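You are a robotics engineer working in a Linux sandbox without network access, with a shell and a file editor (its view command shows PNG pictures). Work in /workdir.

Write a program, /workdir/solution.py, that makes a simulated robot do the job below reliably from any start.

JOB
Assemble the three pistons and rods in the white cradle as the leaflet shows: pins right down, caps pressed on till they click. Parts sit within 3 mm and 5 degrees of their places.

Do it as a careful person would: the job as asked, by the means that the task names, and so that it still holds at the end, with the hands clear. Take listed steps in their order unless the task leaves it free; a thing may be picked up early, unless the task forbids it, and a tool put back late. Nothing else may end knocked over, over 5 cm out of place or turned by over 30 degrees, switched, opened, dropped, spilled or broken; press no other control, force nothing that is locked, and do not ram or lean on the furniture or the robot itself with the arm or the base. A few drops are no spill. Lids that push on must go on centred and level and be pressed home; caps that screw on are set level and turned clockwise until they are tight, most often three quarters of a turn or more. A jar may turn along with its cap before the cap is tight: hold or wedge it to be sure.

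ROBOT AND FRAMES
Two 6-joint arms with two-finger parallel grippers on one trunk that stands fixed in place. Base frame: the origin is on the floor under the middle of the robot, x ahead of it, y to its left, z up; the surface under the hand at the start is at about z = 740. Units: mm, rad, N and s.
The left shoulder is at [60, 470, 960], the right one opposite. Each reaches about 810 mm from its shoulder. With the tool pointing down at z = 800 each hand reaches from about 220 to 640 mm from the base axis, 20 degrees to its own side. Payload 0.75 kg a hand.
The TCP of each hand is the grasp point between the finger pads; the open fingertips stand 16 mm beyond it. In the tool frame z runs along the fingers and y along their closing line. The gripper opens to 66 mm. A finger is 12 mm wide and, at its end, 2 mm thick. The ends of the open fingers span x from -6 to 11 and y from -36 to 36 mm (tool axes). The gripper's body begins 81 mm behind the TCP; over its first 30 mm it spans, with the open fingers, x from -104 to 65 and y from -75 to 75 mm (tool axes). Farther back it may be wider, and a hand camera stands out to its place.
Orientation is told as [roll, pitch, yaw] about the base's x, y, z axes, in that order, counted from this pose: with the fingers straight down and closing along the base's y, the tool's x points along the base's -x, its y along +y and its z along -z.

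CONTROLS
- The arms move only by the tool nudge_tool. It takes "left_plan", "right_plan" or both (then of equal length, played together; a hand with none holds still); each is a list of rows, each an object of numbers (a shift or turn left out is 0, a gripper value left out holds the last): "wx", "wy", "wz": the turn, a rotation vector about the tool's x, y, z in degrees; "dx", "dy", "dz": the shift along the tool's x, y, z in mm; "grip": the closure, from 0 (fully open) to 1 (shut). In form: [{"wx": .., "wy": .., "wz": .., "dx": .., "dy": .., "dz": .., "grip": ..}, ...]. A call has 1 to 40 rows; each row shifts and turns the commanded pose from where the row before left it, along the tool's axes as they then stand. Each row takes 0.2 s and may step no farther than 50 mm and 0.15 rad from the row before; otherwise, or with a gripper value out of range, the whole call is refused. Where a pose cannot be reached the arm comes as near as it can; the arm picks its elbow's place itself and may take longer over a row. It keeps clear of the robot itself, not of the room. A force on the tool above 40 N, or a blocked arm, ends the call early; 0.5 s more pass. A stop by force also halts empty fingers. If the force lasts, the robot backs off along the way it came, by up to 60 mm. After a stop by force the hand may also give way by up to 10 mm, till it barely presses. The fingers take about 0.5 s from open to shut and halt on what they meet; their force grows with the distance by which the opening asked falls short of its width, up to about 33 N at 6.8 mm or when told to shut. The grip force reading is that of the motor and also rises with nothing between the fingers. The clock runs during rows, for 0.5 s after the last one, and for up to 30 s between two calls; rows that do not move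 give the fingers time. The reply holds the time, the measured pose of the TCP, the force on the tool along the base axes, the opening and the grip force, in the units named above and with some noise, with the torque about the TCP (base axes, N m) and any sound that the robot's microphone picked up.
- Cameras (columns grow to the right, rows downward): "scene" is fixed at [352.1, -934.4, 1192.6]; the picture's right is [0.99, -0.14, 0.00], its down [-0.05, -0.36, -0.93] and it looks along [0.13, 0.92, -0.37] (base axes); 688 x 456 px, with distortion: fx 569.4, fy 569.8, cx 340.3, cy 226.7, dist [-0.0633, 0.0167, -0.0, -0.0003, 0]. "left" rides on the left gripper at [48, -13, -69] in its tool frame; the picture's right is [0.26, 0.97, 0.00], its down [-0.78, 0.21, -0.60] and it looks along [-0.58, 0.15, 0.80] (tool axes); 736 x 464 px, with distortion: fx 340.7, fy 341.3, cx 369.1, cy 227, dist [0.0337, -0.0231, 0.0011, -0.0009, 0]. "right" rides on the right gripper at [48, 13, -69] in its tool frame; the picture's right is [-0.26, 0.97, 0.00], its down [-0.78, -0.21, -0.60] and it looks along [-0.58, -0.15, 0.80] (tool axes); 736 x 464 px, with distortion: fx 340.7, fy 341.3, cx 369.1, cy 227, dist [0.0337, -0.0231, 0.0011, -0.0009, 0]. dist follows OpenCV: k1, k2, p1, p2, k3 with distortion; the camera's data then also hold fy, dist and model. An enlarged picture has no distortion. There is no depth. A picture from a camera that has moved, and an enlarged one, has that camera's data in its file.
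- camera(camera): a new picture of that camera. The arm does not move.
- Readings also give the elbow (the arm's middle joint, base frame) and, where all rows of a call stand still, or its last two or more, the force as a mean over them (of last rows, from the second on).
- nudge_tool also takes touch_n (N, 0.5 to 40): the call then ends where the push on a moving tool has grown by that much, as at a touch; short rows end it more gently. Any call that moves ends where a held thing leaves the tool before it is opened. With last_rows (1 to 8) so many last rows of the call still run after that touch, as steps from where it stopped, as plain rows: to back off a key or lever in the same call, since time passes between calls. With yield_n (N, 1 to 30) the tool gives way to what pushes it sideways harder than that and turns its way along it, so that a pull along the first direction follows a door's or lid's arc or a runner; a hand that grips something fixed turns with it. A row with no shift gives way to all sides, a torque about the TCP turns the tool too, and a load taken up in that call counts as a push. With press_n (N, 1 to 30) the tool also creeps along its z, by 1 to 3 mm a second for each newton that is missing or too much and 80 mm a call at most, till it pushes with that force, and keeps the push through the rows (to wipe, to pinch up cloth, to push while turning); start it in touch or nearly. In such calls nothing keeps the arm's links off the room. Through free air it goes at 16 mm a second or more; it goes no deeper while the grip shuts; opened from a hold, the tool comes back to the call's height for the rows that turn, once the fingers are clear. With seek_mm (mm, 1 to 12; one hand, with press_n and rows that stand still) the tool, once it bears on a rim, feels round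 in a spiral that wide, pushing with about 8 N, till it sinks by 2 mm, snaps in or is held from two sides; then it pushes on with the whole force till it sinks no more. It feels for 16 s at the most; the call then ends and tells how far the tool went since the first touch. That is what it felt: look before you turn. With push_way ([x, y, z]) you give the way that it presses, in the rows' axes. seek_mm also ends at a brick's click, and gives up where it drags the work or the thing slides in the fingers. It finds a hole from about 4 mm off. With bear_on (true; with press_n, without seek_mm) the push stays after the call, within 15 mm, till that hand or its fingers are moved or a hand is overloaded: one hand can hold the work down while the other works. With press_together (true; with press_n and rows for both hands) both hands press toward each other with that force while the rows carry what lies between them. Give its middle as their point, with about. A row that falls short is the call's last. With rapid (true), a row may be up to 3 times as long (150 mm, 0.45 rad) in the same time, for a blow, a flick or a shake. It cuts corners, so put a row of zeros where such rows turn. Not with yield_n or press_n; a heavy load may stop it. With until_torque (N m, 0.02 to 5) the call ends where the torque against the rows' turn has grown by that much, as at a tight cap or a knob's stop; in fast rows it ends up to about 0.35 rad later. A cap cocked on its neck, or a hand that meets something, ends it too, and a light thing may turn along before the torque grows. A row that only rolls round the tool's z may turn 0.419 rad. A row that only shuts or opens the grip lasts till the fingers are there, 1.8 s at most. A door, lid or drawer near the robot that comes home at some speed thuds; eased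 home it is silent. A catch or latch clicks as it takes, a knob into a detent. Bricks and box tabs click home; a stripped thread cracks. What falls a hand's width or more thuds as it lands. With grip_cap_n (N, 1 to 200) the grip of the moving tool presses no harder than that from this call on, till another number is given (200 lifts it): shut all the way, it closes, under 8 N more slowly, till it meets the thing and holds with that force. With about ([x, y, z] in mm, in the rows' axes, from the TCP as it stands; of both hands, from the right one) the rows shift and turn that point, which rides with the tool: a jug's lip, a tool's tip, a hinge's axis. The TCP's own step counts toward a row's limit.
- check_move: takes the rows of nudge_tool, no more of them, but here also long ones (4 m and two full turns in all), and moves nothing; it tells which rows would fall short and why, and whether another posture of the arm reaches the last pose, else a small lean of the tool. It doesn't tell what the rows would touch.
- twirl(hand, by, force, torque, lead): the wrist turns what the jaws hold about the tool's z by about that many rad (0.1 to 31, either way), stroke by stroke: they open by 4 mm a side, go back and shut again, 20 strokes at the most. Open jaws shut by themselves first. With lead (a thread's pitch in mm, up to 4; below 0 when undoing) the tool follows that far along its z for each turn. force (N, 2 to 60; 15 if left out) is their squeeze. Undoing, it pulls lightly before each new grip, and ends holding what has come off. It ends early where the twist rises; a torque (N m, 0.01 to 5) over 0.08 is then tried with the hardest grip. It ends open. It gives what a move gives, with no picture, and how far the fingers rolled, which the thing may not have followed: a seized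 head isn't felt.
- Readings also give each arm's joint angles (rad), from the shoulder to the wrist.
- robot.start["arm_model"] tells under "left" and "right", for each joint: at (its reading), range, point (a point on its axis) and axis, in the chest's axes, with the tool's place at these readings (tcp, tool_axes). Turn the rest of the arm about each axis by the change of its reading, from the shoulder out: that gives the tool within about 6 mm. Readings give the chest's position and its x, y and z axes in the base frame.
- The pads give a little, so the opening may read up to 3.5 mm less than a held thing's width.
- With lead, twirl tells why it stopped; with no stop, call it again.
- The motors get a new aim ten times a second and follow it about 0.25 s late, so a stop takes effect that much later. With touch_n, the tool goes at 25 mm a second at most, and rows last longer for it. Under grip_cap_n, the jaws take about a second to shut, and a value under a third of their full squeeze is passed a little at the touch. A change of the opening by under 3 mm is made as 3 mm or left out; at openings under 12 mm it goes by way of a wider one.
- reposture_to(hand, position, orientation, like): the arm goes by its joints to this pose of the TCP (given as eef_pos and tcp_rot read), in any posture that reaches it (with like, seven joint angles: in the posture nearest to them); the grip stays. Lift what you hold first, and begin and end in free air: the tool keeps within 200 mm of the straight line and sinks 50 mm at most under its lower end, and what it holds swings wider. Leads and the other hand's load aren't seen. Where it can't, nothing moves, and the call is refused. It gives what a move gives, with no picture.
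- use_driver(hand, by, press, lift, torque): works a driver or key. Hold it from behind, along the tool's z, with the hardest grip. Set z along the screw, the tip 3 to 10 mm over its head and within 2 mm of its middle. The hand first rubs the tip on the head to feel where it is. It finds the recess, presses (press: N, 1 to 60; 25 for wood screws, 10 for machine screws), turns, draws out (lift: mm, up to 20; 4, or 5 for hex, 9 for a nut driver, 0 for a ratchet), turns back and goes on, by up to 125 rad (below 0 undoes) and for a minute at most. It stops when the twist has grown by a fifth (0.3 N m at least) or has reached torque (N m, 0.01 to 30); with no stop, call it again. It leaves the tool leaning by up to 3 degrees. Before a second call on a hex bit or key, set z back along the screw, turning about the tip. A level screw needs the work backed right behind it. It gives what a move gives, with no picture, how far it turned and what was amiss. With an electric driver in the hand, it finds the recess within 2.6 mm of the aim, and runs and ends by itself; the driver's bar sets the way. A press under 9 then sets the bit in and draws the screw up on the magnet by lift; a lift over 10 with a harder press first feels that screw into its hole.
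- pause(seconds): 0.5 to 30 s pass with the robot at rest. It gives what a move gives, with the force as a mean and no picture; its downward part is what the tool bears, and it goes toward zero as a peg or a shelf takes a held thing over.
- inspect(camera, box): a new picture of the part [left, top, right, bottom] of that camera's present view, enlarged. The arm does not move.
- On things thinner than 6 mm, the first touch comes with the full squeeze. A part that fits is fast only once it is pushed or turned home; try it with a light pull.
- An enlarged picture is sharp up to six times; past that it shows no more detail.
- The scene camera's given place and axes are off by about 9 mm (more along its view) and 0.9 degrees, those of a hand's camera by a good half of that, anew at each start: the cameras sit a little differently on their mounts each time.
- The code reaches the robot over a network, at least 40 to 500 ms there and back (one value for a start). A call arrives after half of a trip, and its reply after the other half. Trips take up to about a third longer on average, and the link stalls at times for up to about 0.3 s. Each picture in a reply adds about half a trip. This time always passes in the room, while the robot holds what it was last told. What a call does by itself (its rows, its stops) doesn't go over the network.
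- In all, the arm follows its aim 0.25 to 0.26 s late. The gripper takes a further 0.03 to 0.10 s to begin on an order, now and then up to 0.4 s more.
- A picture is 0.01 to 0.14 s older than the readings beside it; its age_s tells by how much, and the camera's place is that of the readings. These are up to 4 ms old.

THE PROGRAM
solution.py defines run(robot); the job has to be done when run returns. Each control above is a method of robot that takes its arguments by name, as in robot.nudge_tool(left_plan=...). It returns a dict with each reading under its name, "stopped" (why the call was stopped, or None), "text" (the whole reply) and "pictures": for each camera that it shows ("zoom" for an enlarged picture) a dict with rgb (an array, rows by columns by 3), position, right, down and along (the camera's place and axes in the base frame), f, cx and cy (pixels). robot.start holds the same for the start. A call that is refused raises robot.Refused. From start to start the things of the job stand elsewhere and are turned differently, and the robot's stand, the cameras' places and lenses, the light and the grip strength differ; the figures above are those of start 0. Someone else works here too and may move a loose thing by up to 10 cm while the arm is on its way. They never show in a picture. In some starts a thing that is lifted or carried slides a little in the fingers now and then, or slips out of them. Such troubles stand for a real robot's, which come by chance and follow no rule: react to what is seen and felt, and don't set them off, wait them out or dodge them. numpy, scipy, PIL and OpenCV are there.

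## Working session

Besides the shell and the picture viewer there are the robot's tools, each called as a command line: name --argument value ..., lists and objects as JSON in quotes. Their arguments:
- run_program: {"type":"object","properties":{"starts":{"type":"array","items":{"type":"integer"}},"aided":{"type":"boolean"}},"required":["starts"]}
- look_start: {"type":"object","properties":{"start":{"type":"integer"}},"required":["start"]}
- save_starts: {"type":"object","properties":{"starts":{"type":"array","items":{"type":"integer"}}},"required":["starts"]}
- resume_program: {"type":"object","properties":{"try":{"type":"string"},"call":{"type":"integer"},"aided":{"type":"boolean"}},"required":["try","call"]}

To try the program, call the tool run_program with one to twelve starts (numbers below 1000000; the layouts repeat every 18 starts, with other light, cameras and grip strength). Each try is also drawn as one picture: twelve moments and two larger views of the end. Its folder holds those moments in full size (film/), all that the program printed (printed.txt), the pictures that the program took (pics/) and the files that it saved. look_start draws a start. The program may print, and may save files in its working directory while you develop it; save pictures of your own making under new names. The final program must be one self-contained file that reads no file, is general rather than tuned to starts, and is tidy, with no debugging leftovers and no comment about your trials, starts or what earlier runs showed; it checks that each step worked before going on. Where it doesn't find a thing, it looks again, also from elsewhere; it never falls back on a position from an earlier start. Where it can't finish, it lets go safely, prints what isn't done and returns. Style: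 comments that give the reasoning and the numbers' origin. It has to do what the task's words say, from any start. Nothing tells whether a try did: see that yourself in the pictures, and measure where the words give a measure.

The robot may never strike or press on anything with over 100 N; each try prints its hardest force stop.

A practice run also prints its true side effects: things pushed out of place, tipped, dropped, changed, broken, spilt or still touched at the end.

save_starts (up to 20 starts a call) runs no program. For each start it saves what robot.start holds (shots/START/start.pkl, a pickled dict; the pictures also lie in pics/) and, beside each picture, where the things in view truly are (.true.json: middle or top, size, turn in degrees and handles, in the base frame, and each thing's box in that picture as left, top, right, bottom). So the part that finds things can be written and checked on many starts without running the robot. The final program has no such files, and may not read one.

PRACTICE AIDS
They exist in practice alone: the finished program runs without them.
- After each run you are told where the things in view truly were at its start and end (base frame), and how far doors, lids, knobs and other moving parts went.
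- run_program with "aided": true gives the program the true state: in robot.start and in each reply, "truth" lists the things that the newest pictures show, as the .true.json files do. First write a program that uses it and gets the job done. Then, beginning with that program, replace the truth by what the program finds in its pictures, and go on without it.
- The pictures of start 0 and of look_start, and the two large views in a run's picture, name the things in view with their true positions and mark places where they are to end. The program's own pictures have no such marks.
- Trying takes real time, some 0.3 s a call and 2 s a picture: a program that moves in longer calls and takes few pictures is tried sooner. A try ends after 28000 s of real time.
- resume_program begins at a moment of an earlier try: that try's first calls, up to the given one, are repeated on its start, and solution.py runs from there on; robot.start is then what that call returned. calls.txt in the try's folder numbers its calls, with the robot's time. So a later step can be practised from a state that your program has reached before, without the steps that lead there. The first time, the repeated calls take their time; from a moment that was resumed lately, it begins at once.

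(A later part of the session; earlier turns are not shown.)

```bash
cd /workdir && cat sol/h_eyes.py sol/g_kinds.py
```

```text
# ------------------------------------------------------------------------------------------------ finding the parts

ASKEW = spread(6, 0.15)     # the doubt of a part that may lie in any way


def jostled(model, T, step, steps):
    """A pose, and those that are turned from it about the model's middle by up to so many steps."""
    middle, marks = shift(*model.middle), range(-steps, steps + 1)
    return [T @ middle @ pose(rotv(step * np.array(v))) @ inv(middle)
            for v in itertools.product(marks, repeat=3) if np.linalg.norm(v) < 1.25 * steps]


def distinct(poses):
    """Without those that would come to the same fit as an earlier one."""
    kept = []
    for T in poses:
        kept += [T] * all(distance(T, other) > 70 for other in kept)
    return kept


def strange(shot, scene):
    """Over a view's grid: what the known things don't explain, which of them each pixel shows, and its place.

    Wood is warm in colour even where stained or shaded, and metal isn't. On the cradle, metal isn't green, and it is
    darker than white faces that are turned the same way.
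    """
    view = shot.views[0]
    rgb, uv = view.grid()
    _, stuff, normal, owner = (a.reshape(*rgb.shape[:2], *a.shape[1:]) for a in cast(shot.placed(scene), view.rays(uv)))
    P = on_plane(shot, view, uv, TABLE + 15).reshape(rgb.shape)
    within = (P[..., 0] > 210) & (P[..., 0] < 850) & (np.abs(P[..., 1]) < 620)
    total = rgb.sum(-1) + 12
    warm = (rgb[..., 0] - rgb[..., 2]) / total
    # The known things may lie 2 mm beside where they are thought to.
    rim = np.ones((2 * int(0.7 * view.f / (shot.pose[2, 3] - TABLE) + 0.5) + 1,) * 2)

    def inner(mask):
        return cv2.erode(mask.astype(np.uint8), rim) > 0

    wood = inner((owner < 0) | (stuff == BROWN)) & within
    metal = wood & (warm < 0.72 * np.median(warm[wood])) if wood.sum() > 500 else np.zeros_like(wood)
    metal |= inner(stuff == GREEN) & (likeness(rgb, GREEN) < 0.5)
    for way in np.r_[np.eye(3), -np.eye(3)]:
        white = inner((stuff == WHITE) & (normal @ (way @ shot.pose[:3, :3]) > 0.9))
        if white.sum() > 100:
            metal |= white & (total < 0.7 * np.median(total[white]))
    return metal, owner, P


def patches(shot, scene):
    """Unexplained patches, as (place, area in mm2, places of its pixels, whether it shows whole)."""
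    view, (metal, owner, P) = shot.views[0], strange(shot, scene)
    count, labels = cv2.connectedComponents(cv2.dilate(metal.astype(np.uint8), np.ones((3, 3))))
    rays = apply(inv(shot.pose), P)
    area = (3 / view.f) ** 2 * rays[..., 2] ** 3 / np.linalg.norm(rays, axis=2)
    masks = [metal & (labels == k) for k in range(1, count)]
    free = cv2.erode((owner < len(scene)).astype(np.uint8), np.ones((7, 7)), borderValue=0) > 0
    return [(P[m].mean(0), area[m].sum(), P[m], free[m].all()) for m in masks]


class Eyes(Cell):
    """Finds the parts and keeps their poses up to date."""

    def glance(self, arm, *targets):
        """A shot whose camera is set right by as much of the cradle as shows in it."""
        shot = arm.shoot(*targets)
        Fit([shot], {shot: CAMERA_SPREAD}, [self.cradle], self.scene(arm), 4.0)
        return shot

    def recognise(self, arm, kinds, fallen, place, reach=0.0, pixels=None):
        """Of these kinds, the part that best fits an enlarged picture at a place or within reach of it, after its merit."""
        shot = self.glance(arm, (place, 2.6 * max(k.model.radius for k in kinds) + 2 * reach + 20 + 30 * fallen))
        eye, scene, found = shot.pose[:3, 3], self.scene(arm), [(0, None)]
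        metal, _, grid = strange(shot, scene)
        aside = self.cradle.distance((*place[:2], TABLE + 3))

        def raised(point, height):
            return eye + (point - eye) * (height - eye[2]) / (point[2] - eye[2])

        def covers(part, points):
            return cast(shot.placed([part] + scene), apply(inv(shot.pose), points) / apply(inv(shot.pose), points)[:, 2:])[3] == 0

        def weigh(part, doubt):
            fit = Fit([shot], {part: doubt}, [], scene + [part], 3.0)
            # A pose that is free in all ways fits a little better even where it is wrong.
            merit = (fit.share[part] - 0.08 * part.askew) * (fit.shown[part] > 4 * part.model.radius) * self.possible(part)
            if merit > 0.4 and pixels is not None:      # it has to cover the patch: a cap also fits a rod's end
                merit *= ramp(covers(part, pixels).mean(), 0, 0.7 - 0.3 * fallen)
            if merit > 0.4 and fallen:                  # and it has to be more than some of the cradle's edges
                covered = covers(part, grid.reshape(-1, 3))
                merit *= ramp(metal.ravel()[covered].sum() / (covered.sum() + 1), 0, 0.15)
            NOTE('recognise', fit, part, place, merit)
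            found.append((merit, part))

        floors = [0] * int(not fallen or aside > -reach - 2) + [7, LANE] * int(fallen and aside < reach + 10)
        for kind, floor in itertools.product(kinds, floors):
            for rest in [kind.laid] + [T for T in kind.rests if fallen and distance(T, kind.laid) > 5]:
                height = TABLE + floor + apply(rest, kind.model.middle)[2]
                # A step of the turn moves the model's ends by about 5 mm.
                count = 1 if kind is PINS and rest[2, 2] > 0.9 else int(1.2 * kind.model.radius)
                poses = [pose(rz(a), (*raised(place, height)[:2], TABLE + floor)) @ rest for a in np.arange(count) * 2 * np.pi / count]
                for T in search(shot, kind.model, poses, reach + 12 + 0.3 * kind.model.radius, scene, 3 - fallen):
                    middle = apply(T, kind.model.middle)
                    weigh(Part(kind, shift(*raised(middle, height) - middle) @ T), lying(T, 6, 4, 0.015, 0.15))
        for kind in kinds if fallen and max(f[0] for f in found) < 0.75 else ():
            model, spot = kind.model, raised(place, TABLE + kind.rests[0][2, 3] + (18 if aside < 20 else 4))
            poses = [pose(R, spot) @ shift(*-model.middle) for R in kind.tumbles]
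            rough = search(shot, model, poses, reach + 15 + 0.3 * model.radius, (), 24, 2.2)
            poses = [shift(*unit(spot - eye) * depth) @ near for T in rough for near in jostled(model, T, 0.15, 1) for depth in (0, -14, 14)]
            for T in distinct(search(shot, model, poses, 6, scene, len(poses)))[:6]:
                weigh(Part(kind, T, True), ASKEW)
        return max(found, key=lambda f: f[0])

    def possible(self, part):
        """Whether a pose keeps out of the table, by what one picture tells of height, and off the other parts."""
        return (apply(part.pose, part.model.skin)[:, 2].min() > TABLE - 10
                and all(np.linalg.norm(part.middle - p.middle) > 12 for p in self.parts if p.kind is part.kind and p is not part))

    def missing(self):
        return [k for k in KINDS if sum(p.kind is k for p in self.parts) < 3]

    def hunt(self, kinds, stands, fallen=False, least=0.55):
        """Looks from one stand (arm, place) after another till all three of each of these kinds are known."""
        for arm, place in stands:
            if not set(kinds) & set(self.missing()):
                break
            self.face(arm, np.array([*place[:2], TABLE]), 0, 0.05, 270)
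            shot = self.glance(arm)
            NOTE('hunt', shot, self.scene(arm))
            for spot, area, pixels, whole in sorted(patches(shot, self.scene(arm)), key=lambda p: np.linalg.norm(p[0][:2] - place[:2])):
                # With its shank behind a finger, a rod's big end looks like a cap. Out of its rack, a part may mirror
                # the table or lie half hidden.
                likely = [k for k in self.missing() if k in kinds and (whole or k is not CAPS)
                          and max(40, k.patch[0] / (1 + 3 * fallen)) < area < k.patch[1]]
                # Beyond 45 degrees from straight down, parts hide one another; a later stand will do better.
                if likely and np.linalg.norm(spot[:2] - shot.pose[:2, 3]) < 1.1 * (shot.pose[2, 3] - TABLE):
                    merit, part = self.recognise(arm, likely, fallen, spot, 0, pixels)
                    self.parts += [part] * int(merit > least)

    def stands(self, arm):
        """Places to look at that cover an arm's side of the table twice over."""
        return [(arm, np.array([x, y * arm.side])) for x, y in
                ((400, 230), (540, 230), (560, 380), (420, 400), (330, 300), (480, 300), (600, 300), (620, 450),
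                 (520, 100), (340, 80))]

    def survey(self):
        """Finds all twelve parts; those that stand in racks are looked for on the left first, the others on the right."""
        left, right = self.arms
        for kinds, first, second in (((RODS, CAPS), right, left), ((PISTONS, PINS), left, right)):
            self.hunt(kinds, self.stands(first) + self.stands(second))
        for part in self.parts:
            if part.kind is PISTONS:
                self.racks.append(Body(PISTON_RACK, part.pose))
            elif part.kind is PINS:
                self.racks.append(Body(PIN_RACK, pose(self.cradle.pose[:3, :3], part.middle)))

    def comb(self, near):
        """Looks everywhere for what is missing, from a place outward: first for a sure fit, then for a fair one."""
        round_it = [np.clip(near[:2] + step, (280, -560), (720, 560)) for step in ((0, 0), (-90, 0), (0, 110), (0, -110), (90, 0))]
        channels = [apply(self.cradle.pose, (x, y, 0))[:2] for x in (-110, 20) for y in (-45, 45)]
        wide = [stand for arm in self.arms for stand in self.stands(arm) + [(arm, place) for place in channels]]
        stands = [(self.nearer(place), place) for place in round_it] + sorted(wide, key=lambda s: np.linalg.norm(s[1] - near[:2]))
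        self.hunt(KINDS, stands[:10], True, 0.66)
        self.hunt(KINDS, stands, True, 0.56)

    def lose(self, part):
        """Looks for a part that has fallen or been moved: right under where it was last known, and then everywhere."""
        self.parts.remove(part)
        known, under = len(self.parts), np.r_[part.middle[:2], TABLE + 30]
        self.face(self.nearer(under), under, 0, 0.05, 240)
        merit, found = self.recognise(self.nearer(under), [part.kind], True, under, 35)
        self.parts += [found] * int(merit > 0.66)
        self.comb(under)
        for found in self.parts[known:]:
            found.pose = min((found.pose @ pose(R) for R in FLIP), key=lambda T: distance(T, part.pose))
            found.missed, found.unsure = part.missed, part.kind is PISTONS and (part.unsure or distance(found.pose, part.pose) > 100)
            self.falls += [under, found.middle]
            NOTE('found', found.kind.name, pp(found.pose), found.askew, found.unsure)

    def find_clip(self, piston):
        """Sees whether a piston's upper hole has the clip in it, by the edge of that ring all round at 6 mm.

        With the clip this edge has a contrast of 0.2 or more, without it 0.04 or less. Straight down the hole, other
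        rims pass for it; from far aside it is hidden.
        """
        arm = self.nearer(piston.middle)
        for turn, tilt in ((0, 0.25), (0.6, 0), (-0.6, 0.5)):
            self.face(arm, piston.middle, turn, tilt, 180)
            if not self.look(arm, piston, ASKEW):
                return self.lose(piston)
            upright = piston.pose @ pose(FLIP[int(piston.pose[2, 2] < 0)])
            mouth = upright @ shift(BORE, 0, FLAT - 0.3)
            shot = arm.shoot((mouth[:3, 3], 50))
            rim = shot.ring(mouth, 8.6)
            seen = cast(shot.placed(self.scene(arm)), rim / rim[:, 2:])[0] > rim[:, 2] - 3
            if 0.22 < arm.slant(mouth) < 0.85 and seen.mean() > 0.7:
                tones = [[shot.tone(mouth @ shift(x, y), r + more)[seen] for more in (-0.45, 0.45, 1.25)]
                         for r, x, y in itertools.product((5.8, 6, 6.2), *[(-0.3, 0, 0.3)] * 2)]
                contrast = max(np.percentile(np.abs(on - inside) - np.abs(on - farther), 35) for inside, on, farther in tones)
                NOTE('clip', contrast, arm.slant(mouth))
                piston.pose, piston.unsure = upright @ pose(FLIP[int(contrast > 0.1)]), False
                return

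    def look(self, arm, part, doubt, reach=4.0, beside=(), guesses=()):
        """Measures a part anew, along with some that sit in the cradle beside it; tells whether it was found.

        Near the cradle they are measured against it. All that lies there is then set where this camera sees it,
        which cancels what is left of the arm's own error at this posture.
        """
        scene, near = self.scene(arm), [p for p in self.parts if self.cradle.distance(p.middle) < 60]
        local, loose = part in near, {part: doubt}
        for other in beside:
            other.pose = self.cradle.pose @ other.place
            loose[other] = lying(other.pose, 0.8, 0.3, 0.005, 0.008)
        shot = arm.shoot(*[(arm.tool[:3, 3], 1000)] * local,
                         *[(p.middle, 2.3 * p.model.radius + 4 * reach) for p in reversed(loose)])
        loose = {**loose, shot: CAMERA_SPREAD} if local else loose
        before = {item: item.pose for item in loose}

        def beginnings():
            """A pose, its doubt, and by how much it has to fit better than the expected one."""
            yield before[part], doubt, 0
            yield from ((T, doubt, 0.04) for T in guesses)
            others = [b for b in scene if b is not part]
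            yield from ((T, ASKEW, 0.1) for T in search(shot, part.model, jostled(part.model, before[part], 0.2, 2), 16, others, 6))

        best = 0.45, before, part.askew
        for part.pose, loose[part], handicap in beginnings():
            fit = Fit([shot], loose, [self.cradle] * local, scene, reach)
            NOTE('look', fit, before)
            if fit.share[part] - handicap > best[0] and fit.shown[part] > 1.5 * part.model.radius and self.possible(part):
                best = fit.share[part] - handicap, {item: item.pose for item in loose}, part.askew or loose[part] is ASKEW
            for item in loose:
                item.pose = before[item]
            if best[0] > 0.66:
                break
        for item in loose:
            item.pose = best[1][item]
        part.askew = best[2]
        back = arm.tool @ arm.mount @ inv(shot.pose)
        for body in {self.cradle, *near, part}:
            body.pose = back @ body.pose
        if arm.load is part:
            arm.hold = inv(arm.tool) @ part.pose
        return best[1] is not before


# ------------------------------------------------------------------------------------------------ the four kinds of part

def pinches(width, cost, point, depth, step=5, roll=0.0):
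    """Grasps from all round a closing line that runs along y, or is rolled from it about x.

    A grasp is the tool's pose in the part's axes, the width between the fingers and a cost. The fingers' ends go
    past the point by depth: as they toe in, they hold a round thing only if they reach beyond its widest line.
    """
    for angle in np.radians(np.arange(-180, 180, step)):
        yield pose(rx(roll) @ lean(0, angle), point) @ shift(-TIP[0], 0, depth - TIP[2]), width, cost


def shank_pinches():
    """As near to a rod's centre of mass as the fingers' lean lets them come without meeting the big end."""
    big_end, fingers = Body(Model(half_bearing(13.4)), np.eye(4)), Model(finger_solids(19)).skin
    for x in (41, 47, 55):
        for G, width, cost in pinches(19, (x - 41) / 70, (x, 0, 0), 2):
            if big_end.distance(apply(G, fingers)).min() > -1:
                yield G, width, cost + 0.15 * abs(G[0, 2])


class Kind:
    """weight (N) and centre of mass; home: its pose in its lane's axes; turns: those that leave it looking the same;
    laid: its pose over the table as it is laid out; rests: how it may lie on a level top, first as it is set down;
    tumbles: how it may lie after a fall; patch: the least and the most bare metal that it shows (mm2); grasps: see
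    pinches."""

    def __init__(self, name, model, weight, centre, home, turns, laid, rests, tumbles, patch, grasps):
        self.name, self.model, self.weight, self.centre, self.home = name, model, weight, centre, home
        self.turns, self.laid = np.array([pose(R) for R in turns]), laid
        self.rests, self.tumbles, self.patch, self.grasps = [resting(model, R) for R in rests], tumbles, patch, grasps


class Part(Body):
    """askew: it lies in no known way; unsure: it isn't known which of a piston's flats has the clip; missed: tool
    poses at which work on it went wrong; lane and place (in the cradle's axes): where it has been seen to sit."""

    def __init__(self, kind, at, askew=False):
        super().__init__(kind.model, at)
        self.kind, self.askew, self.unsure, self.missed = kind, askew, False, []
        self.lane, self.place, self.presses, self.clicked = None, None, 0, False


def resting(model, R):
    """The model turned so, its middle over the origin and its lowest point on z = 0."""
    T = pose(R) @ shift(*-model.middle)
    return shift(z=-apply(T, model.tris.reshape(-1, 3))[:, 2].min()) @ T


def attitudes(radius, steepest=1.0, rolls=9):
    """Turns that take a part's x axis all ways, and roll it through a half turn, in steps of about 10 mm at its ends."""
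    step = 10 / radius
    rises = [a for a in np.linspace(-QUARTER, QUARTER, 2 * round(QUARTER / step) + 1) if abs(np.sin(a)) <= steepest]
    return [rz(a) @ ry(rise) @ rx(roll) for rise in rises
            for a in np.linspace(0, 2 * np.pi, int(2 * np.pi * np.cos(rise) / step) + 1, endpoint=False)
            for roll in np.arange(rolls) * np.pi / rolls]


FLIP = [np.eye(3), rx(np.pi)]
QUARTER = np.pi / 2
# On a level top a piston tips back from its crown on to the edge of its skirt.
TIPPED = ry(-np.arctan2(29 - FLAT, 35))

PISTONS = Kind("piston", PISTON, 2.3, (31, 0, 0), shift(0.6, 0, AXIS), [np.eye(3)], shift(-26, 0, AXIS + 1),
               (TIPPED, TIPPED @ FLIP[1], ry(QUARTER), ry(-QUARTER)), attitudes(32), (900, 6000),
               [(G @ pose(rz(spin)), width, cost) for spin in (0, np.pi)
                for x in (6, 16, 30, 43) for roll in (-0.26, -0.13, 0, 0.13, 0.26) for depth in (7, 4)
                for G, width, cost in pinches(58, abs(x - 34) / 200 + abs(roll) / 3 + (7 - depth) / 40, (x, 0, 0), depth, 4, roll)]
               # Only the crown is round all the way.
               + [grasp for roll in np.radians(np.arange(0, 360, 15)) if abs(np.sin(roll)) > 0.3
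                  for grasp in pinches(58, 0.25, (42, 0, 0), 5, 10, roll)])
RODS = Kind("rod", ROD, 2.2, (42, 0, 0), shift(0.6 + BORE - SPAN, 0, LANE + HALF), FLIP, resting(ROD, np.eye(3)),
            [np.eye(3)], attitudes(65, 0.45, 6), (1100, 6000),
            [*shank_pinches(), *pinches(55, 0.7, (7, 0, 0), 0, 10)])
PINS = Kind("pin", PIN, 0.35, (0, 0, 0), shift(0.6 + BORE, 0, AXIS + 0.3),
            [R @ rz(a) for R in FLIP for a in np.radians(np.arange(0, 360, 15))], shift(z=23),
            (np.eye(3), ry(QUARTER)), [R @ ry(QUARTER) for R in attitudes(40, rolls=1) if R[2, 0] > -0.01], (40, 900),
            [g for depth, cost in ((5, 0), (1.5, 0.2)) for g in pinches(15, cost, (0, 0, 13), depth) if g[0][2, 2] < -0.3]
            # One that has rolled up against something can only be taken by its ends.
            + [next(pinches(38, 0.3 + abs(roll), (0, 0, 0), 2, roll=QUARTER + roll)) for roll in (0, -0.25, 0.25)])
CAPS = Kind("cap", CAP, 0.45, (-10, 0, 0), RODS.home, FLIP, resting(CAP, np.eye(3)),
            (np.eye(3), ry(QUARTER)), attitudes(30), (350, 1900), list(pinches(55, 0, (-6, 0, 0), -2)))
KINDS = PISTONS, RODS, PINS, CAPS
```

```bash
cd /workdir && cat sol/e_arm.py sol/f_cell.py
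```

```text
# ------------------------------------------------------------------------------------------------ one arm

class Trouble(Exception):
    """A step went wrong in a way that a new look and a new try may mend."""


# By how much a joint comes to rest beside its aim (rad): sag, and friction against the way it last went. These are
# the means of slow moves to and fro; each arm goes on to learn its own.
SAG = np.array([0, 22, 7, 0, 2, 0]) / 1000
FRICTION = np.array([5.5, 16, 7, 3, 2, 4]) / 1000
STIFFNESS = np.array([80, 250, 250, 45, 90, 30]) * 1000     # N mm a radian: the joints' torque over their lag in pushes
TIP = np.array([4.2, 0, 15.6])          # between the fingers' ends, in the tool's axes
CORNER = np.array([-0.7, 0, 15.6])      # of their ends, the one that leads when the camera is on the low side


def camera_pose(picture):
    axes = np.c_[picture["right"], picture["down"], picture["along"]]
    return pose(Rotation.from_matrix(axes).as_matrix(), picture["position"])


class Arm:
    """Takes and tells true poses: the readings are off by an angle at each joint, which calibrate() finds."""

    def __init__(self, cell, name):
        self.cell, self.name, self.side = cell, name, SIDE[name]
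        self.lens = cell.robot.start["pictures"][name]
        self.mount = inv(self.read_pose()) @ camera_pose(self.lens)
        self.offset, self.way = np.zeros(6), np.zeros(6)    # way: in which each joint went last
        self.ahead = np.zeros(3)                            # by how much the tool has fallen short of its last steps
        self.sag, self.friction = SAG.copy(), FRICTION.copy()
        self.load = self.hold = None        # the part in the fingers, and its pose in the tool's axes
        self.hands = {}
        self.take_up(self.read_joints() - self.sag)

    def read(self, what):
        return self.cell.reading[f"{self.name}_{what}"]

    def read_pose(self):
        return pose(Rotation.from_euler("xyz", self.read("tcp_rot")).as_matrix() @ DOWN, self.read("eef_pos"))

    def read_joints(self):
        """From the pose, which reads ten times finer than the joints' own readings."""
        return backward(self.side, self.read_pose())

    @property
    def joints(self):
        return self.read_joints() + self.offset

    @property
    def tool(self):
        return forward(self.side, self.joints)

    @property
    def opening(self):
        return self.read("gripper_width")

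    def hand(self, opening=None):
        """Models of the fingers alone and of the whole hand."""
        opening = round(2 * (self.opening if opening is None else opening)) / 2
        if opening not in self.hands:
            self.hands[opening] = Model(finger_solids(opening)), hand_model(self.side, opening)
        return self.hands[opening]

    def body(self):
        return Body(self.hand()[1], self.tool)

    def ease(self, T):
        """How far (rad) the joints at this pose stay from their limits and from a straight elbow or wrist."""
        q = (backward(self.side, T) - self.offset).T
        elbow = q[2] + min(0, self.offset[2]) - BEND
        return np.min([elbow, q[4], 2.2 - q[4], 0.2 + 4 * (1.22 - q[1]), 2.2 - abs(q[3]), 3.05 - abs(q[5])], axis=0)

    # -------------------------------------------------------------------------------------------- moving

    def take_up(self, aim):
        """Sets the commanded pose outright; rows are only steps from it."""
        T = forward(self.side, aim)
        turn = Rotation.from_matrix(T[:3, :3] @ DOWN).as_euler("xyz")
        self.cell.call("reposture_to", hand=self.name, position=T[:3, 3].tolist(), orientation=turn.tolist())
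        self.aim = aim

    def send(self, aims, grip=None):
        """Commands these joint aims, one row each; steps that might be too long for a row are split."""
        aims = [q for a, b in zip([self.aim, *aims], aims)
                for q in np.linspace(a, b, int(distance(*(forward(self.side, e) for e in (a, b))) / 40) + 2)[1:]]
        for first in range(0, len(aims), 40):
            batch = aims[first:first + 40]
            poses = [forward(self.side, q) for q in [self.aim, *batch]]
            steps = [gap(A, B) * spread(1, 180 / np.pi) for A, B in zip(poses, poses[1:])]
            rows = [dict(zip(("dx", "dy", "dz", "wx", "wy", "wz"), step.round(5).tolist())) for step in steps]
            if grip is not None:
                rows[0]["grip"] = float(grip)
            reply = self.cell.call("nudge_tool", **{self.name + "_plan": rows})
            stopped = reply["stopped"] or "out of reach" * ("out of reach" in reply["text"])
            self.aim = batch[-1]
            if stopped:
                self.way[:] = 0
                self.take_up(self.read_joints() - self.sag)
                raise Trouble(f"the {self.name} arm was stopped: {stopped}")
        if self.load:
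            self.load.pose = self.tool @ self.hold

    def open_to(self, opening):
        self.send([self.aim], grip=1 - opening / 66)

    def bend(self, q, force, point):
        """By how much the joints' aims must lead for the tool to bear with a force at one of its points."""
        return force @ jacobian(self.side, q, apply(forward(self.side, q), point))[:3] / STIFFNESS

    def neutral(self, q):
        """The aim at which the joints, with the load that they carry, would stay at q even without friction."""
        aim = q - self.offset - self.sag
        if self.load:
            aim = aim + self.bend(q, np.array([0, 0, self.load.kind.weight]), apply(self.hold, self.load.kind.centre))
        return aim

    def relax(self):
        """Takes all push off the tool, which then stays where it is when the fingers open."""
        neutral = self.neutral(self.joints)
        if (np.abs(self.aim - neutral) > self.friction + 0.01).any():
            self.send([neutral + np.clip(self.aim - neutral, -0.5 * self.friction, 0.5 * self.friction)])

    def follow(self, path, speed):
        """Goes through true joint vectors, at up to speed mm a row, easing in and out."""
        start = self.joints
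        path = np.array([start, *path])
        poses = [forward(self.side, q) for q in path]
        legs = [distance(A, B) + 1e-6 for A, B in zip(poses, poses[1:])]
        run = np.r_[0, np.cumsum(legs)]
        n = int(np.ceil(1.6 * run[-1] / speed))
        marks = run[-1] * (1 - np.cos(np.pi * np.arange(n + 1) / n)) / 2
        rows = np.array([np.interp(marks, run, column) for column in path.T]).T
        aims, self.ahead = [], np.zeros(3)
        for step, q in zip(np.diff(rows, axis=0), rows[1:]):
            self.way = np.clip(self.way + step / 0.001, -1, 1)
            aims.append(self.neutral(q) + self.way * self.friction)
        self.send(aims)
        # What the joints that went far enough fell short by tells their sag at this posture.
        moved_far = np.abs(path[-1] - path[max(0, len(path) - 4)]) > 0.02
        self.sag += 0.5 * moved_far * np.clip(self.joints - path[-1], -0.01, 0.01) * (SAG > 0.005)

    def line(self, A, B):
        """True joint vectors along the straight line from one tool pose to another."""
        x, n = gap(A, B), int(distance(A, B) / 10) + 1
        return [backward(self.side, A @ twist(x * i / n)) for i in range(1, n + 1)]

    @property
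    def axes(self):
        """Outward along the arm, to the left of that, and up."""
        return rz(-self.side * self.joints[0])

    def step(self, by, turn=0.0, point=TIP):
        """Shifts the command along those axes, and turns it about the upright through a point of the tool.

        Where the waist has to turn back, most of its play is added.
        """
        T = forward(self.side, self.aim)
        pivot = shift(*apply(T, point))
        T = shift(*self.axes @ by) @ pivot @ pose(rz(turn)) @ inv(pivot) @ T
        waist = backward(self.side, T)[0] - self.aim[0]
        way = np.sign(waist) if abs(waist) > 0.0005 else self.way[0]
        play = 0.75 * (way - self.way[0]) * self.friction[0] * np.linalg.norm(self.tool[:3, 3] - shoulder(self.side))
        self.way[0], before = way, apply(self.tool, point)
        self.send([backward(self.side, shift(*self.axes @ (0, -self.side * play, 0)) @ T)])
        self.ahead = self.ahead + by - (apply(self.tool, point) - before) @ self.axes

    def creep(self, goal, point=TIP, within=0.8, give=8.0, swing=0.03):
        """Takes a point of the tool straight to where a pose has it, in checked steps of 3 mm; gives what is left.

        The commanded turn takes effect in steps of about 8 mrad, which shake the fingers by a millimetre or two, so
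        the heading is mended only where it is off by more than swing. Where the command has run ahead by give mm,
        the tool touches something, and goes no farther that way; give may have a number for each of the axes.
        """
        def left():
            return (apply(goal, point) - apply(self.tool, point)) @ axes

        axes = self.axes
        whole = left()
        for _ in range(int(np.linalg.norm(whole) / 3) + 8):
            before = left()
            beyond = max(0, before @ unit(whole) - 3)
            miss = before - beyond * unit(whole)
            # Shoulder and elbow have 20 and 6 mm of play at the fingers: turning them back does more harm than good.
            way = np.sign([whole[0] + 3, -self.side * self.way[0], whole[2] - 3])
            due = (miss * way > within * np.array([0.5, 0.5, 1.2])) | (np.abs(miss) > (2.5, 1.2 * within, 4))
            due[:2] &= np.linalg.norm(miss[:2]) > within
            # A lead counts by the push that it makes, and the waist is the softest joint by far.
            due &= self.ahead * (1.2, 0.6, 1) * np.sign(miss) < give
            turn = logr((goal @ inv(self.tool))[:3, :3])[2]
            turn *= 0.7 * (abs(turn) > (swing if beyond else 2 * swing))
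            if not (due.any() or turn and not beyond):
                break
            step = due * miss * (1.0 if beyond else 0.7)
            self.step(step, turn, point)
            NOTE('  creep', step, round(1000 * turn), left() @ axes.T, round(1000 * logr((goal @ inv(self.tool))[:3, :3])[2]), self.ahead, ((self.aim - self.read_joints()) * 1000).round())
        return axes @ left()

    def descend(self, goal, point=TIP, within=0.8, give=8.0):
        """Comes down on a pose steeply from the near side, so that no joint has to turn back on the last stretch."""
        axes = rz(-self.side * backward(self.side, goal)[0])
        side = np.sign((self.tool[:3, 3] - goal[:3, 3]) @ axes[:, 1] + 1e-9)
        far, near = (shift(*axes @ (-r, t * side, z)) @ goal for r, t, z in ((8, 6, 18), (3, 2.5, 9)))
        self.follow(self.line(self.tool, far) + self.line(far, near), 12)
        return self.creep(goal, point, within, give)

    def press(self, way, point, most, done):
        """Pushes along a way, harder by 2 N at each step, till the function done says so or the force is reached.

        The waist is several times softer at the fingers than the other joints, so merely aiming beyond the work
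        would push askew: each joint's aim leads by what its own share of the force takes.
        """
        start = self.tool
        for force in np.arange(2, most + 1, 2):
            if done():
                break
            gone = (apply(self.tool, point) - apply(start, point)) @ way
            q = backward(self.side, shift(*way * gone) @ start)
            lead = self.bend(q, force * way, point)
            if abs(lead[0]) > 0.1:
                # At 0.13 rad of lag the robot takes the arm for blocked, so a harder push has to run more along the arm.
                aside = self.bend(q, np.cross((0, 0, 1), way), point)
                lead -= aside * (lead[0] - 0.1 * np.sign(lead[0])) / aside[0]
            self.send([self.neutral(q) + lead])
            NOTE('press', force, 'gone', apply(self.tool, point) - apply(start, point), 'F', self.read('ft_force'), 'dq', ((self.aim - self.read_joints()) * 1000).round(), self.cell.heard)
        self.way[:] = 0
        self.relax()

    def glide(self, goal, speed=12):
        self.follow(self.line(self.tool, goal), speed)

    # -------------------------------------------------------------------------------------------- looking

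    def shoot(self, *targets):
        """A view for each target (a place and how many mm across it), or else the whole view."""
        camera, lens = self.tool @ self.mount, self.lens
        size = np.array(lens["rgb"].shape[1::-1])
        boxes = []
        for place, across in targets or [(apply(camera, (0, 0, 1)), 9)]:
            P = apply(inv(camera), place)
            # Enlarging shows more detail up to six times.
            half = size / 2 * np.clip(across * lens["f"] / max(P[2], 1) / size[1], 1 / 6, 1)
            middle = np.clip(lens["f"] * P[:2] / max(P[2], 1) + (lens["cx"], lens["cy"]), half, size - half)
            box = [int(v) for v in (*(middle - half), *(middle + half))]
            if box not in boxes:
                boxes.append(box)
        views = [View(self.cell.call("inspect", camera=self.name, box=box)["pictures"]["zoom"]) for box in boxes]
        return Shot(camera, views, (self.hand()[0], inv(self.mount)))

    def sight(self, target, azimuth, tilt, distance):
        """The tool pose that shows a place in the upper part of the picture, which the fingers leave free."""
        R = lean(azimuth, tilt)
        ray = self.mount[:3, :3] @ (0, -0.34, 0.94)
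        return pose(R, target - R @ (self.mount[:3, 3] + distance * ray))

    def slant(self, at):
        """The angle between the camera's line of sight to a pose and that pose's z axis."""
        return np.arccos(abs(unit((inv(at) @ self.tool @ self.mount)[:3, 3])[2]))

    def bearing(self, place):
        """The azimuth of a place from this arm's shoulder."""
        way = np.asarray(place) - shoulder(self.side)
        return np.arctan2(way[1], way[0])


# ------------------------------------------------------------------------------------------------ the workplace

CAMERA_SPREAD = spread(1.2, 0.005)      # of a calibrated hand camera's pose, from the residuals of calibrations


def green_patch(shot):
    """Where on the table the largest patch of green lies, which is the cradle's plate; None if there is none."""
    view = shot.views[0]
    mask = (likeness(view.blurred(1), GREEN) > 0.5).astype(np.uint8)
    mask = cv2.morphologyEx(mask, cv2.MORPH_OPEN, np.ones((3, 3)))
    v, u = np.nonzero(mask)
    if len(u) < 300:
        return None
    P = on_plane(shot, view, np.c_[u, v], TABLE + 7)
    # The leaflet's drawings are green too, but seem to lie farther off than any place that an arm can reach.
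    P = P[P[:, 0] < 720]
    return (np.percentile(P, 3, axis=0) + np.percentile(P, 97, axis=0)) / 2 if len(P) > 300 else None


def on_plane(shot, view, uv, height):
    """Where the rays through these pixels come down to a height."""
    rays = view.rays(uv) @ shot.pose[:3, :3].T
    return shot.pose[:3, 3] + rays * ((height - shot.pose[2, 3]) / np.minimum(rays[:, 2], -1e-3))[:, None]


class Cell:
    """The robot and what is known of the things round it."""

    def __init__(self, robot):
        self.robot, self.reading, self.heard = robot, robot.start, ""
        self.cradle = self.leaflet = None
        self.racks, self.parts = [], []
        self.falls = []     # places where something may have been hit by a falling part
        self.arms = [Arm(self, name) for name in SIDE]

    def call(self, control, **arguments):
        try:
            reply = getattr(self.robot, control)(**arguments)
        except self.robot.Refused as refusal:
            raise Trouble(f"{control} was refused: {refusal}")
        if "left_eef_pos" in reply:
            self.reading = reply
        self.heard += "".join(line for line in reply["text"].splitlines() if line.startswith("heard"))
        return reply

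    def other(self, arm):
        return self.arms[1 - self.arms.index(arm)]

    def nearer(self, place):
        return self.arms[int(place[1] < 0)]

    def things(self, but=None):
        return [b for b in (self.cradle, self.leaflet, TRUNK, *self.racks, *self.parts) if b and b is not but]

    def scene(self, arm):
        """What may show in a hand's pictures and is modelled well enough to say what it hides."""
        return [self.cradle, *self.parts, *self.racks, self.other(arm).body()]

    def place_cradle(self, T):
        self.cradle = self.cradle or Body(CRADLE, T)
        self.cradle.pose = T
        self.leaflet = Body(LEAFLET, T @ LEAFLET_PLACE)

    # -------------------------------------------------------------------------------------------- keeping clear

    def clearance(self, poses, points, bodies, most=25.0):
        """The least distance to the table and to some bodies, up to most, of points at a pose or at each of many."""
        P = points @ np.swapaxes(poses[..., :3, :3], -1, -2) + poses[..., None, :3, 3]
        least, lo, hi = np.minimum(most, P[..., 2] - TABLE), P.reshape(-1, 3).min(0), P.reshape(-1, 3).max(0)
        for body in bodies:
            skin = apply(body.pose, body.model.skin)
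            first, last = skin.min(0) - most - 3, skin.max(0) + most + 3
            if (first < hi).all() and (last > lo).all():
                near = P[..., 2] < last[2]
                for axis in (0, 1):
                    near &= (P[..., axis] > first[axis]) & (P[..., axis] < last[axis])
                least[near] = np.minimum(least[near], body.distance(P[near], most))
        return least.min(-1)

    def swept(self, arm, path, bodies):
        """The clearance of hand and load at each joint vector of a path."""
        points = arm.hand()[1].skin
        if arm.load:
            points = np.r_[points, apply(arm.hold, arm.load.model.skin)]
        return self.clearance(np.array([forward(arm.side, q) for q in path]), points, bodies)

    def routes(self, arm, goal):
        """Ways to a pose: up, across and down again, from the lowest to the highest."""
        for height in (0, 70, 100, 130, 170, 220):
            A, B = (shift(z=max(0, TABLE + height - T[2, 3])) @ T for T in (arm.tool, goal))
            if min(arm.ease(A), arm.ease(B)) < min(0.15, arm.ease(arm.tool), arm.ease(goal)) - 0.01:
                continue
            qa, qb = backward(arm.side, A), backward(arm.side, B)
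            across = np.linspace(qa, qb, int(np.abs(qb - qa).max() / 0.03) + 2)
            yield arm.line(arm.tool, A) + list(across[1:]) + arm.line(B, goal)

    def cross(self, arm, goal):
        """Takes a hand to a pose by the lowest way that keeps 18 mm clear, which is twice what the tool strays."""
        things, ways = self.things(but=arm.load), []
        for path in self.routes(arm, goal):
            room = self.swept(arm, path, things)
            # Near both ends the way only has to lead away from whatever is close there.
            rise = 2.0 * np.arange(len(path))
            lack = (np.minimum(18, np.minimum(room[0] + rise, room[-1] + rise[::-1]) - 2) - room).max()
            if room.min() > min(room[0], room[-1], 8) - 2:
                ways.append((lack + 0.5 * len(ways), path))
            if lack <= 0:
                break
        if not ways:
            raise Trouble(f"no free way for the {arm.name} hand")
        arm.follow(min(ways, key=lambda w: w[0])[1], 25 if arm.load else 36)

    def park(self, arm):
        """Hand up and out to its own side."""
        goal = pose(lean(-0.3 * arm.side, 0), (340, 400 * arm.side, 960))
        if np.linalg.norm(arm.tool[:3, 3] - goal[:3, 3]) > 30:
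            self.cross(arm, goal)

    def travel(self, arm, goal):
        """Only one arm works at a time, so that the two can't meet."""
        self.park(self.other(arm))
        self.cross(arm, goal)

    def face(self, arm, target, turn=0.0, tilt=0.15, distance=260):
        """Turns a hand's camera on a place, from as near to the wanted stand as the arm reaches with ease."""
        way, things = rz(arm.bearing(target))[:, 0], self.things(but=arm.load)
        changes = itertools.product(range(0, 200, 15), (0, -0.1, 0.1, -0.2, 0.2, 0.35), (0, 30, 60))
        for back, more, up in sorted(changes, key=lambda c: c[0] + 250 * abs(c[1]) + c[2]):
            goal = shift(*(0, 0, up) - back * way) @ arm.sight(target, arm.bearing(target) - turn * arm.side,
                                                               tilt + more, distance)
            if arm.ease(goal) > 0.3 and self.swept(arm, [backward(arm.side, goal)], things)[0] > 20:
                return self.travel(arm, goal)
        raise Trouble(f"the {arm.name} camera has no view of a place")

    # -------------------------------------------------------------------------------------------- calibration

    def fit_mount(self, arm, shot):
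        """The camera's true place on the hand, from the fingers in its picture, and the inverse of its covariance.

        It is off by about 5 mm and half a degree; the search goes to more than twice that.
        """
        fingers = Body(Model(finger_solids(arm.opening)[::2]), np.eye(4))
        camera, fits = Shot(arm.mount, shot.views, (PIN, shift(z=-100))), []
        guesses = [shift(*by) for by in itertools.product(range(-12, 13, 4), repeat=3)]
        for T in search(camera, fingers.model, guesses, 2, keep=8):
            camera.pose = inv(T) @ arm.mount
            for reach in (3.0, 1.5):
                fit = Fit([camera], {camera: spread(5, 0.004)}, [fingers], [fingers], reach)
            fits.append((fit.share[fingers], camera.pose, fit.doubt[camera]))
        share, arm.mount, doubt = max(fits, key=lambda f: f[0])
        NOTE('mount', share, arm.mount[:3, 3])
        # The fingers' model is true at their ends, but may be turned about these by half a degree.
        about = adjoint(inv(arm.mount) @ shift(*TIP)) * spread(0.3, 0.01)
        return arm.mount, np.linalg.inv(doubt + about @ about.T)

    def find_cradle(self, arm):
        """The first sight of the cradle, while the camera's pose is still off by degrees."""
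        for y, z in ((20, 960), (120, 1000), (-100, 1000)):
            self.travel(arm, pose(lean(-0.2 * arm.side, 0.1), (400, y * arm.side, z)))
            shot = arm.shoot()
            patch = green_patch(shot)
            if patch is None:
                continue
            guesses = [pose(rz(yaw), (*patch[:2], TABLE)) @ shift(50) for yaw in np.arange(-0.4, 0.41, 0.04)]
            fits = []
            for T in search(shot, CRADLE, guesses, 70):
                body = Body(CRADLE, T)
                fits.append((Fit([shot], {body: spread(30, 0.1)}, [], [body], 8.0).share[body], body.pose))
            share, T = max(fits, key=lambda f: f[0], default=(0, None))
            if share > 0.5:
                return shot, T
        raise Trouble("the cradle is not to be seen")

    def calibrate(self):
        """Finds each arm's joint offsets and camera mount, and the cradle, from views of the cradle."""
        sights, mounts = [], {}
        for arm in self.arms:
            shot, seen = self.find_cradle(arm)
            if self.cradle is None:
                self.place_cradle(pose(rz(heading(seen)), (*seen[:2, 3], TABLE)))
            mounts[arm] = self.fit_mount(arm, shot)
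            shot.pose = self.cradle.pose @ inv(seen) @ shot.pose
            # Azimuth beside the bearing, tilt, distance and point of aim: the postures of the work, and some more.
            views = [None, (0, 0.1, 240, -90, 0), (0.1, 0.6, 200, -30, 45), (-0.7, 0.7, 190, -20, 60),
                     (-0.7, 0.3, 170, -70, 80), (0, 0.75, 180, 0, 10), (0.6, 0.4, 220, -80, 30),
                     (0, 0.35, 160, -120, 0), (-0.5, 0.9, 230, 0, 90), (-0.3, 0.1, 250, -100, 110)]
            for view in views:
                if view:
                    turn, tilt, distance, x, y = view
                    self.face(arm, apply(self.cradle.pose, (x, y * arm.side, LANE)), turn, tilt, distance)
                    shot = arm.shoot()
                shot.pose = self.cradle.pose @ inv(search(shot, CRADLE, [self.cradle.pose], 15)[0]) @ shot.pose
                fit = Fit([shot], {shot: spread(20, 0.05)}, [self.cradle], [self.cradle], 5.0)
                if fit.share[self.cradle] > 0.45:
                    sights.append((arm, arm.read_joints(), inv(self.cradle.pose) @ shot.pose,
                                   np.linalg.inv(fit.doubt[shot] + np.diag(spread(0.3, 0.0015) ** 2))))
                    self.solve(sights, mounts)
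            if sum(s[0] is arm for s in sights) < 5:
                raise Trouble(f"the {arm.name} arm could not be calibrated")
        return sights

    def solve(self, sights, mounts):
        """Least squares for the cradle's pose, the offsets and the mounts, over all sights of the cradle so far."""
        level = pose(rz(heading(self.cradle.pose)), (*self.cradle.pose[:2, 3], TABLE))
        for _ in range(4):
            H, b = np.zeros((30, 30)), np.zeros(30)

            def add(columns, J, info, error):
                H[np.ix_(columns, columns)] += J.T @ info @ J
                b[columns] -= J.T @ info @ error

            add(np.r_[:6], np.eye(6), np.diag(spread((50, 50, 1), (1e-4, 1e-4, 0.1)) ** -2), gap(level, self.cradle.pose))
            for arm, first in zip(self.arms, (6, 18)):
                add(np.r_[first:first + 6], np.eye(6), np.diag(spread(0.025, 0.06) ** -2), arm.offset)
                mount, info = mounts.get(arm, (arm.mount, np.eye(6)))
                add(np.r_[first + 6:first + 12], np.eye(6), info, gap(mount, arm.mount))
                for _, q, seen, info in (s for s in sights if s[0] is arm):
                    camera = forward(arm.side, q + arm.offset) @ arm.mount
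                    J = np.kron(np.eye(2), camera[:3, :3].T) @ jacobian(arm.side, q + arm.offset, camera[:3, 3])
                    error = gap(self.cradle.pose @ seen, camera)
                    # A sight that disagrees with the rest counts for less.
                    doubted = info / (1 + error @ info @ error / 30 * (len(sights) > 4))
                    add(np.r_[:6, first:first + 12], np.c_[-adjoint(inv(seen)), J, np.eye(6)], doubted, error)
            x = np.linalg.solve(H, b)
            self.place_cradle(self.cradle.pose @ twist(x[:6]))
            for arm, first in zip(self.arms, (6, 18)):
                arm.offset = arm.offset + x[first:first + 6]
                arm.mount = arm.mount @ twist(x[first + 6:first + 12])
```

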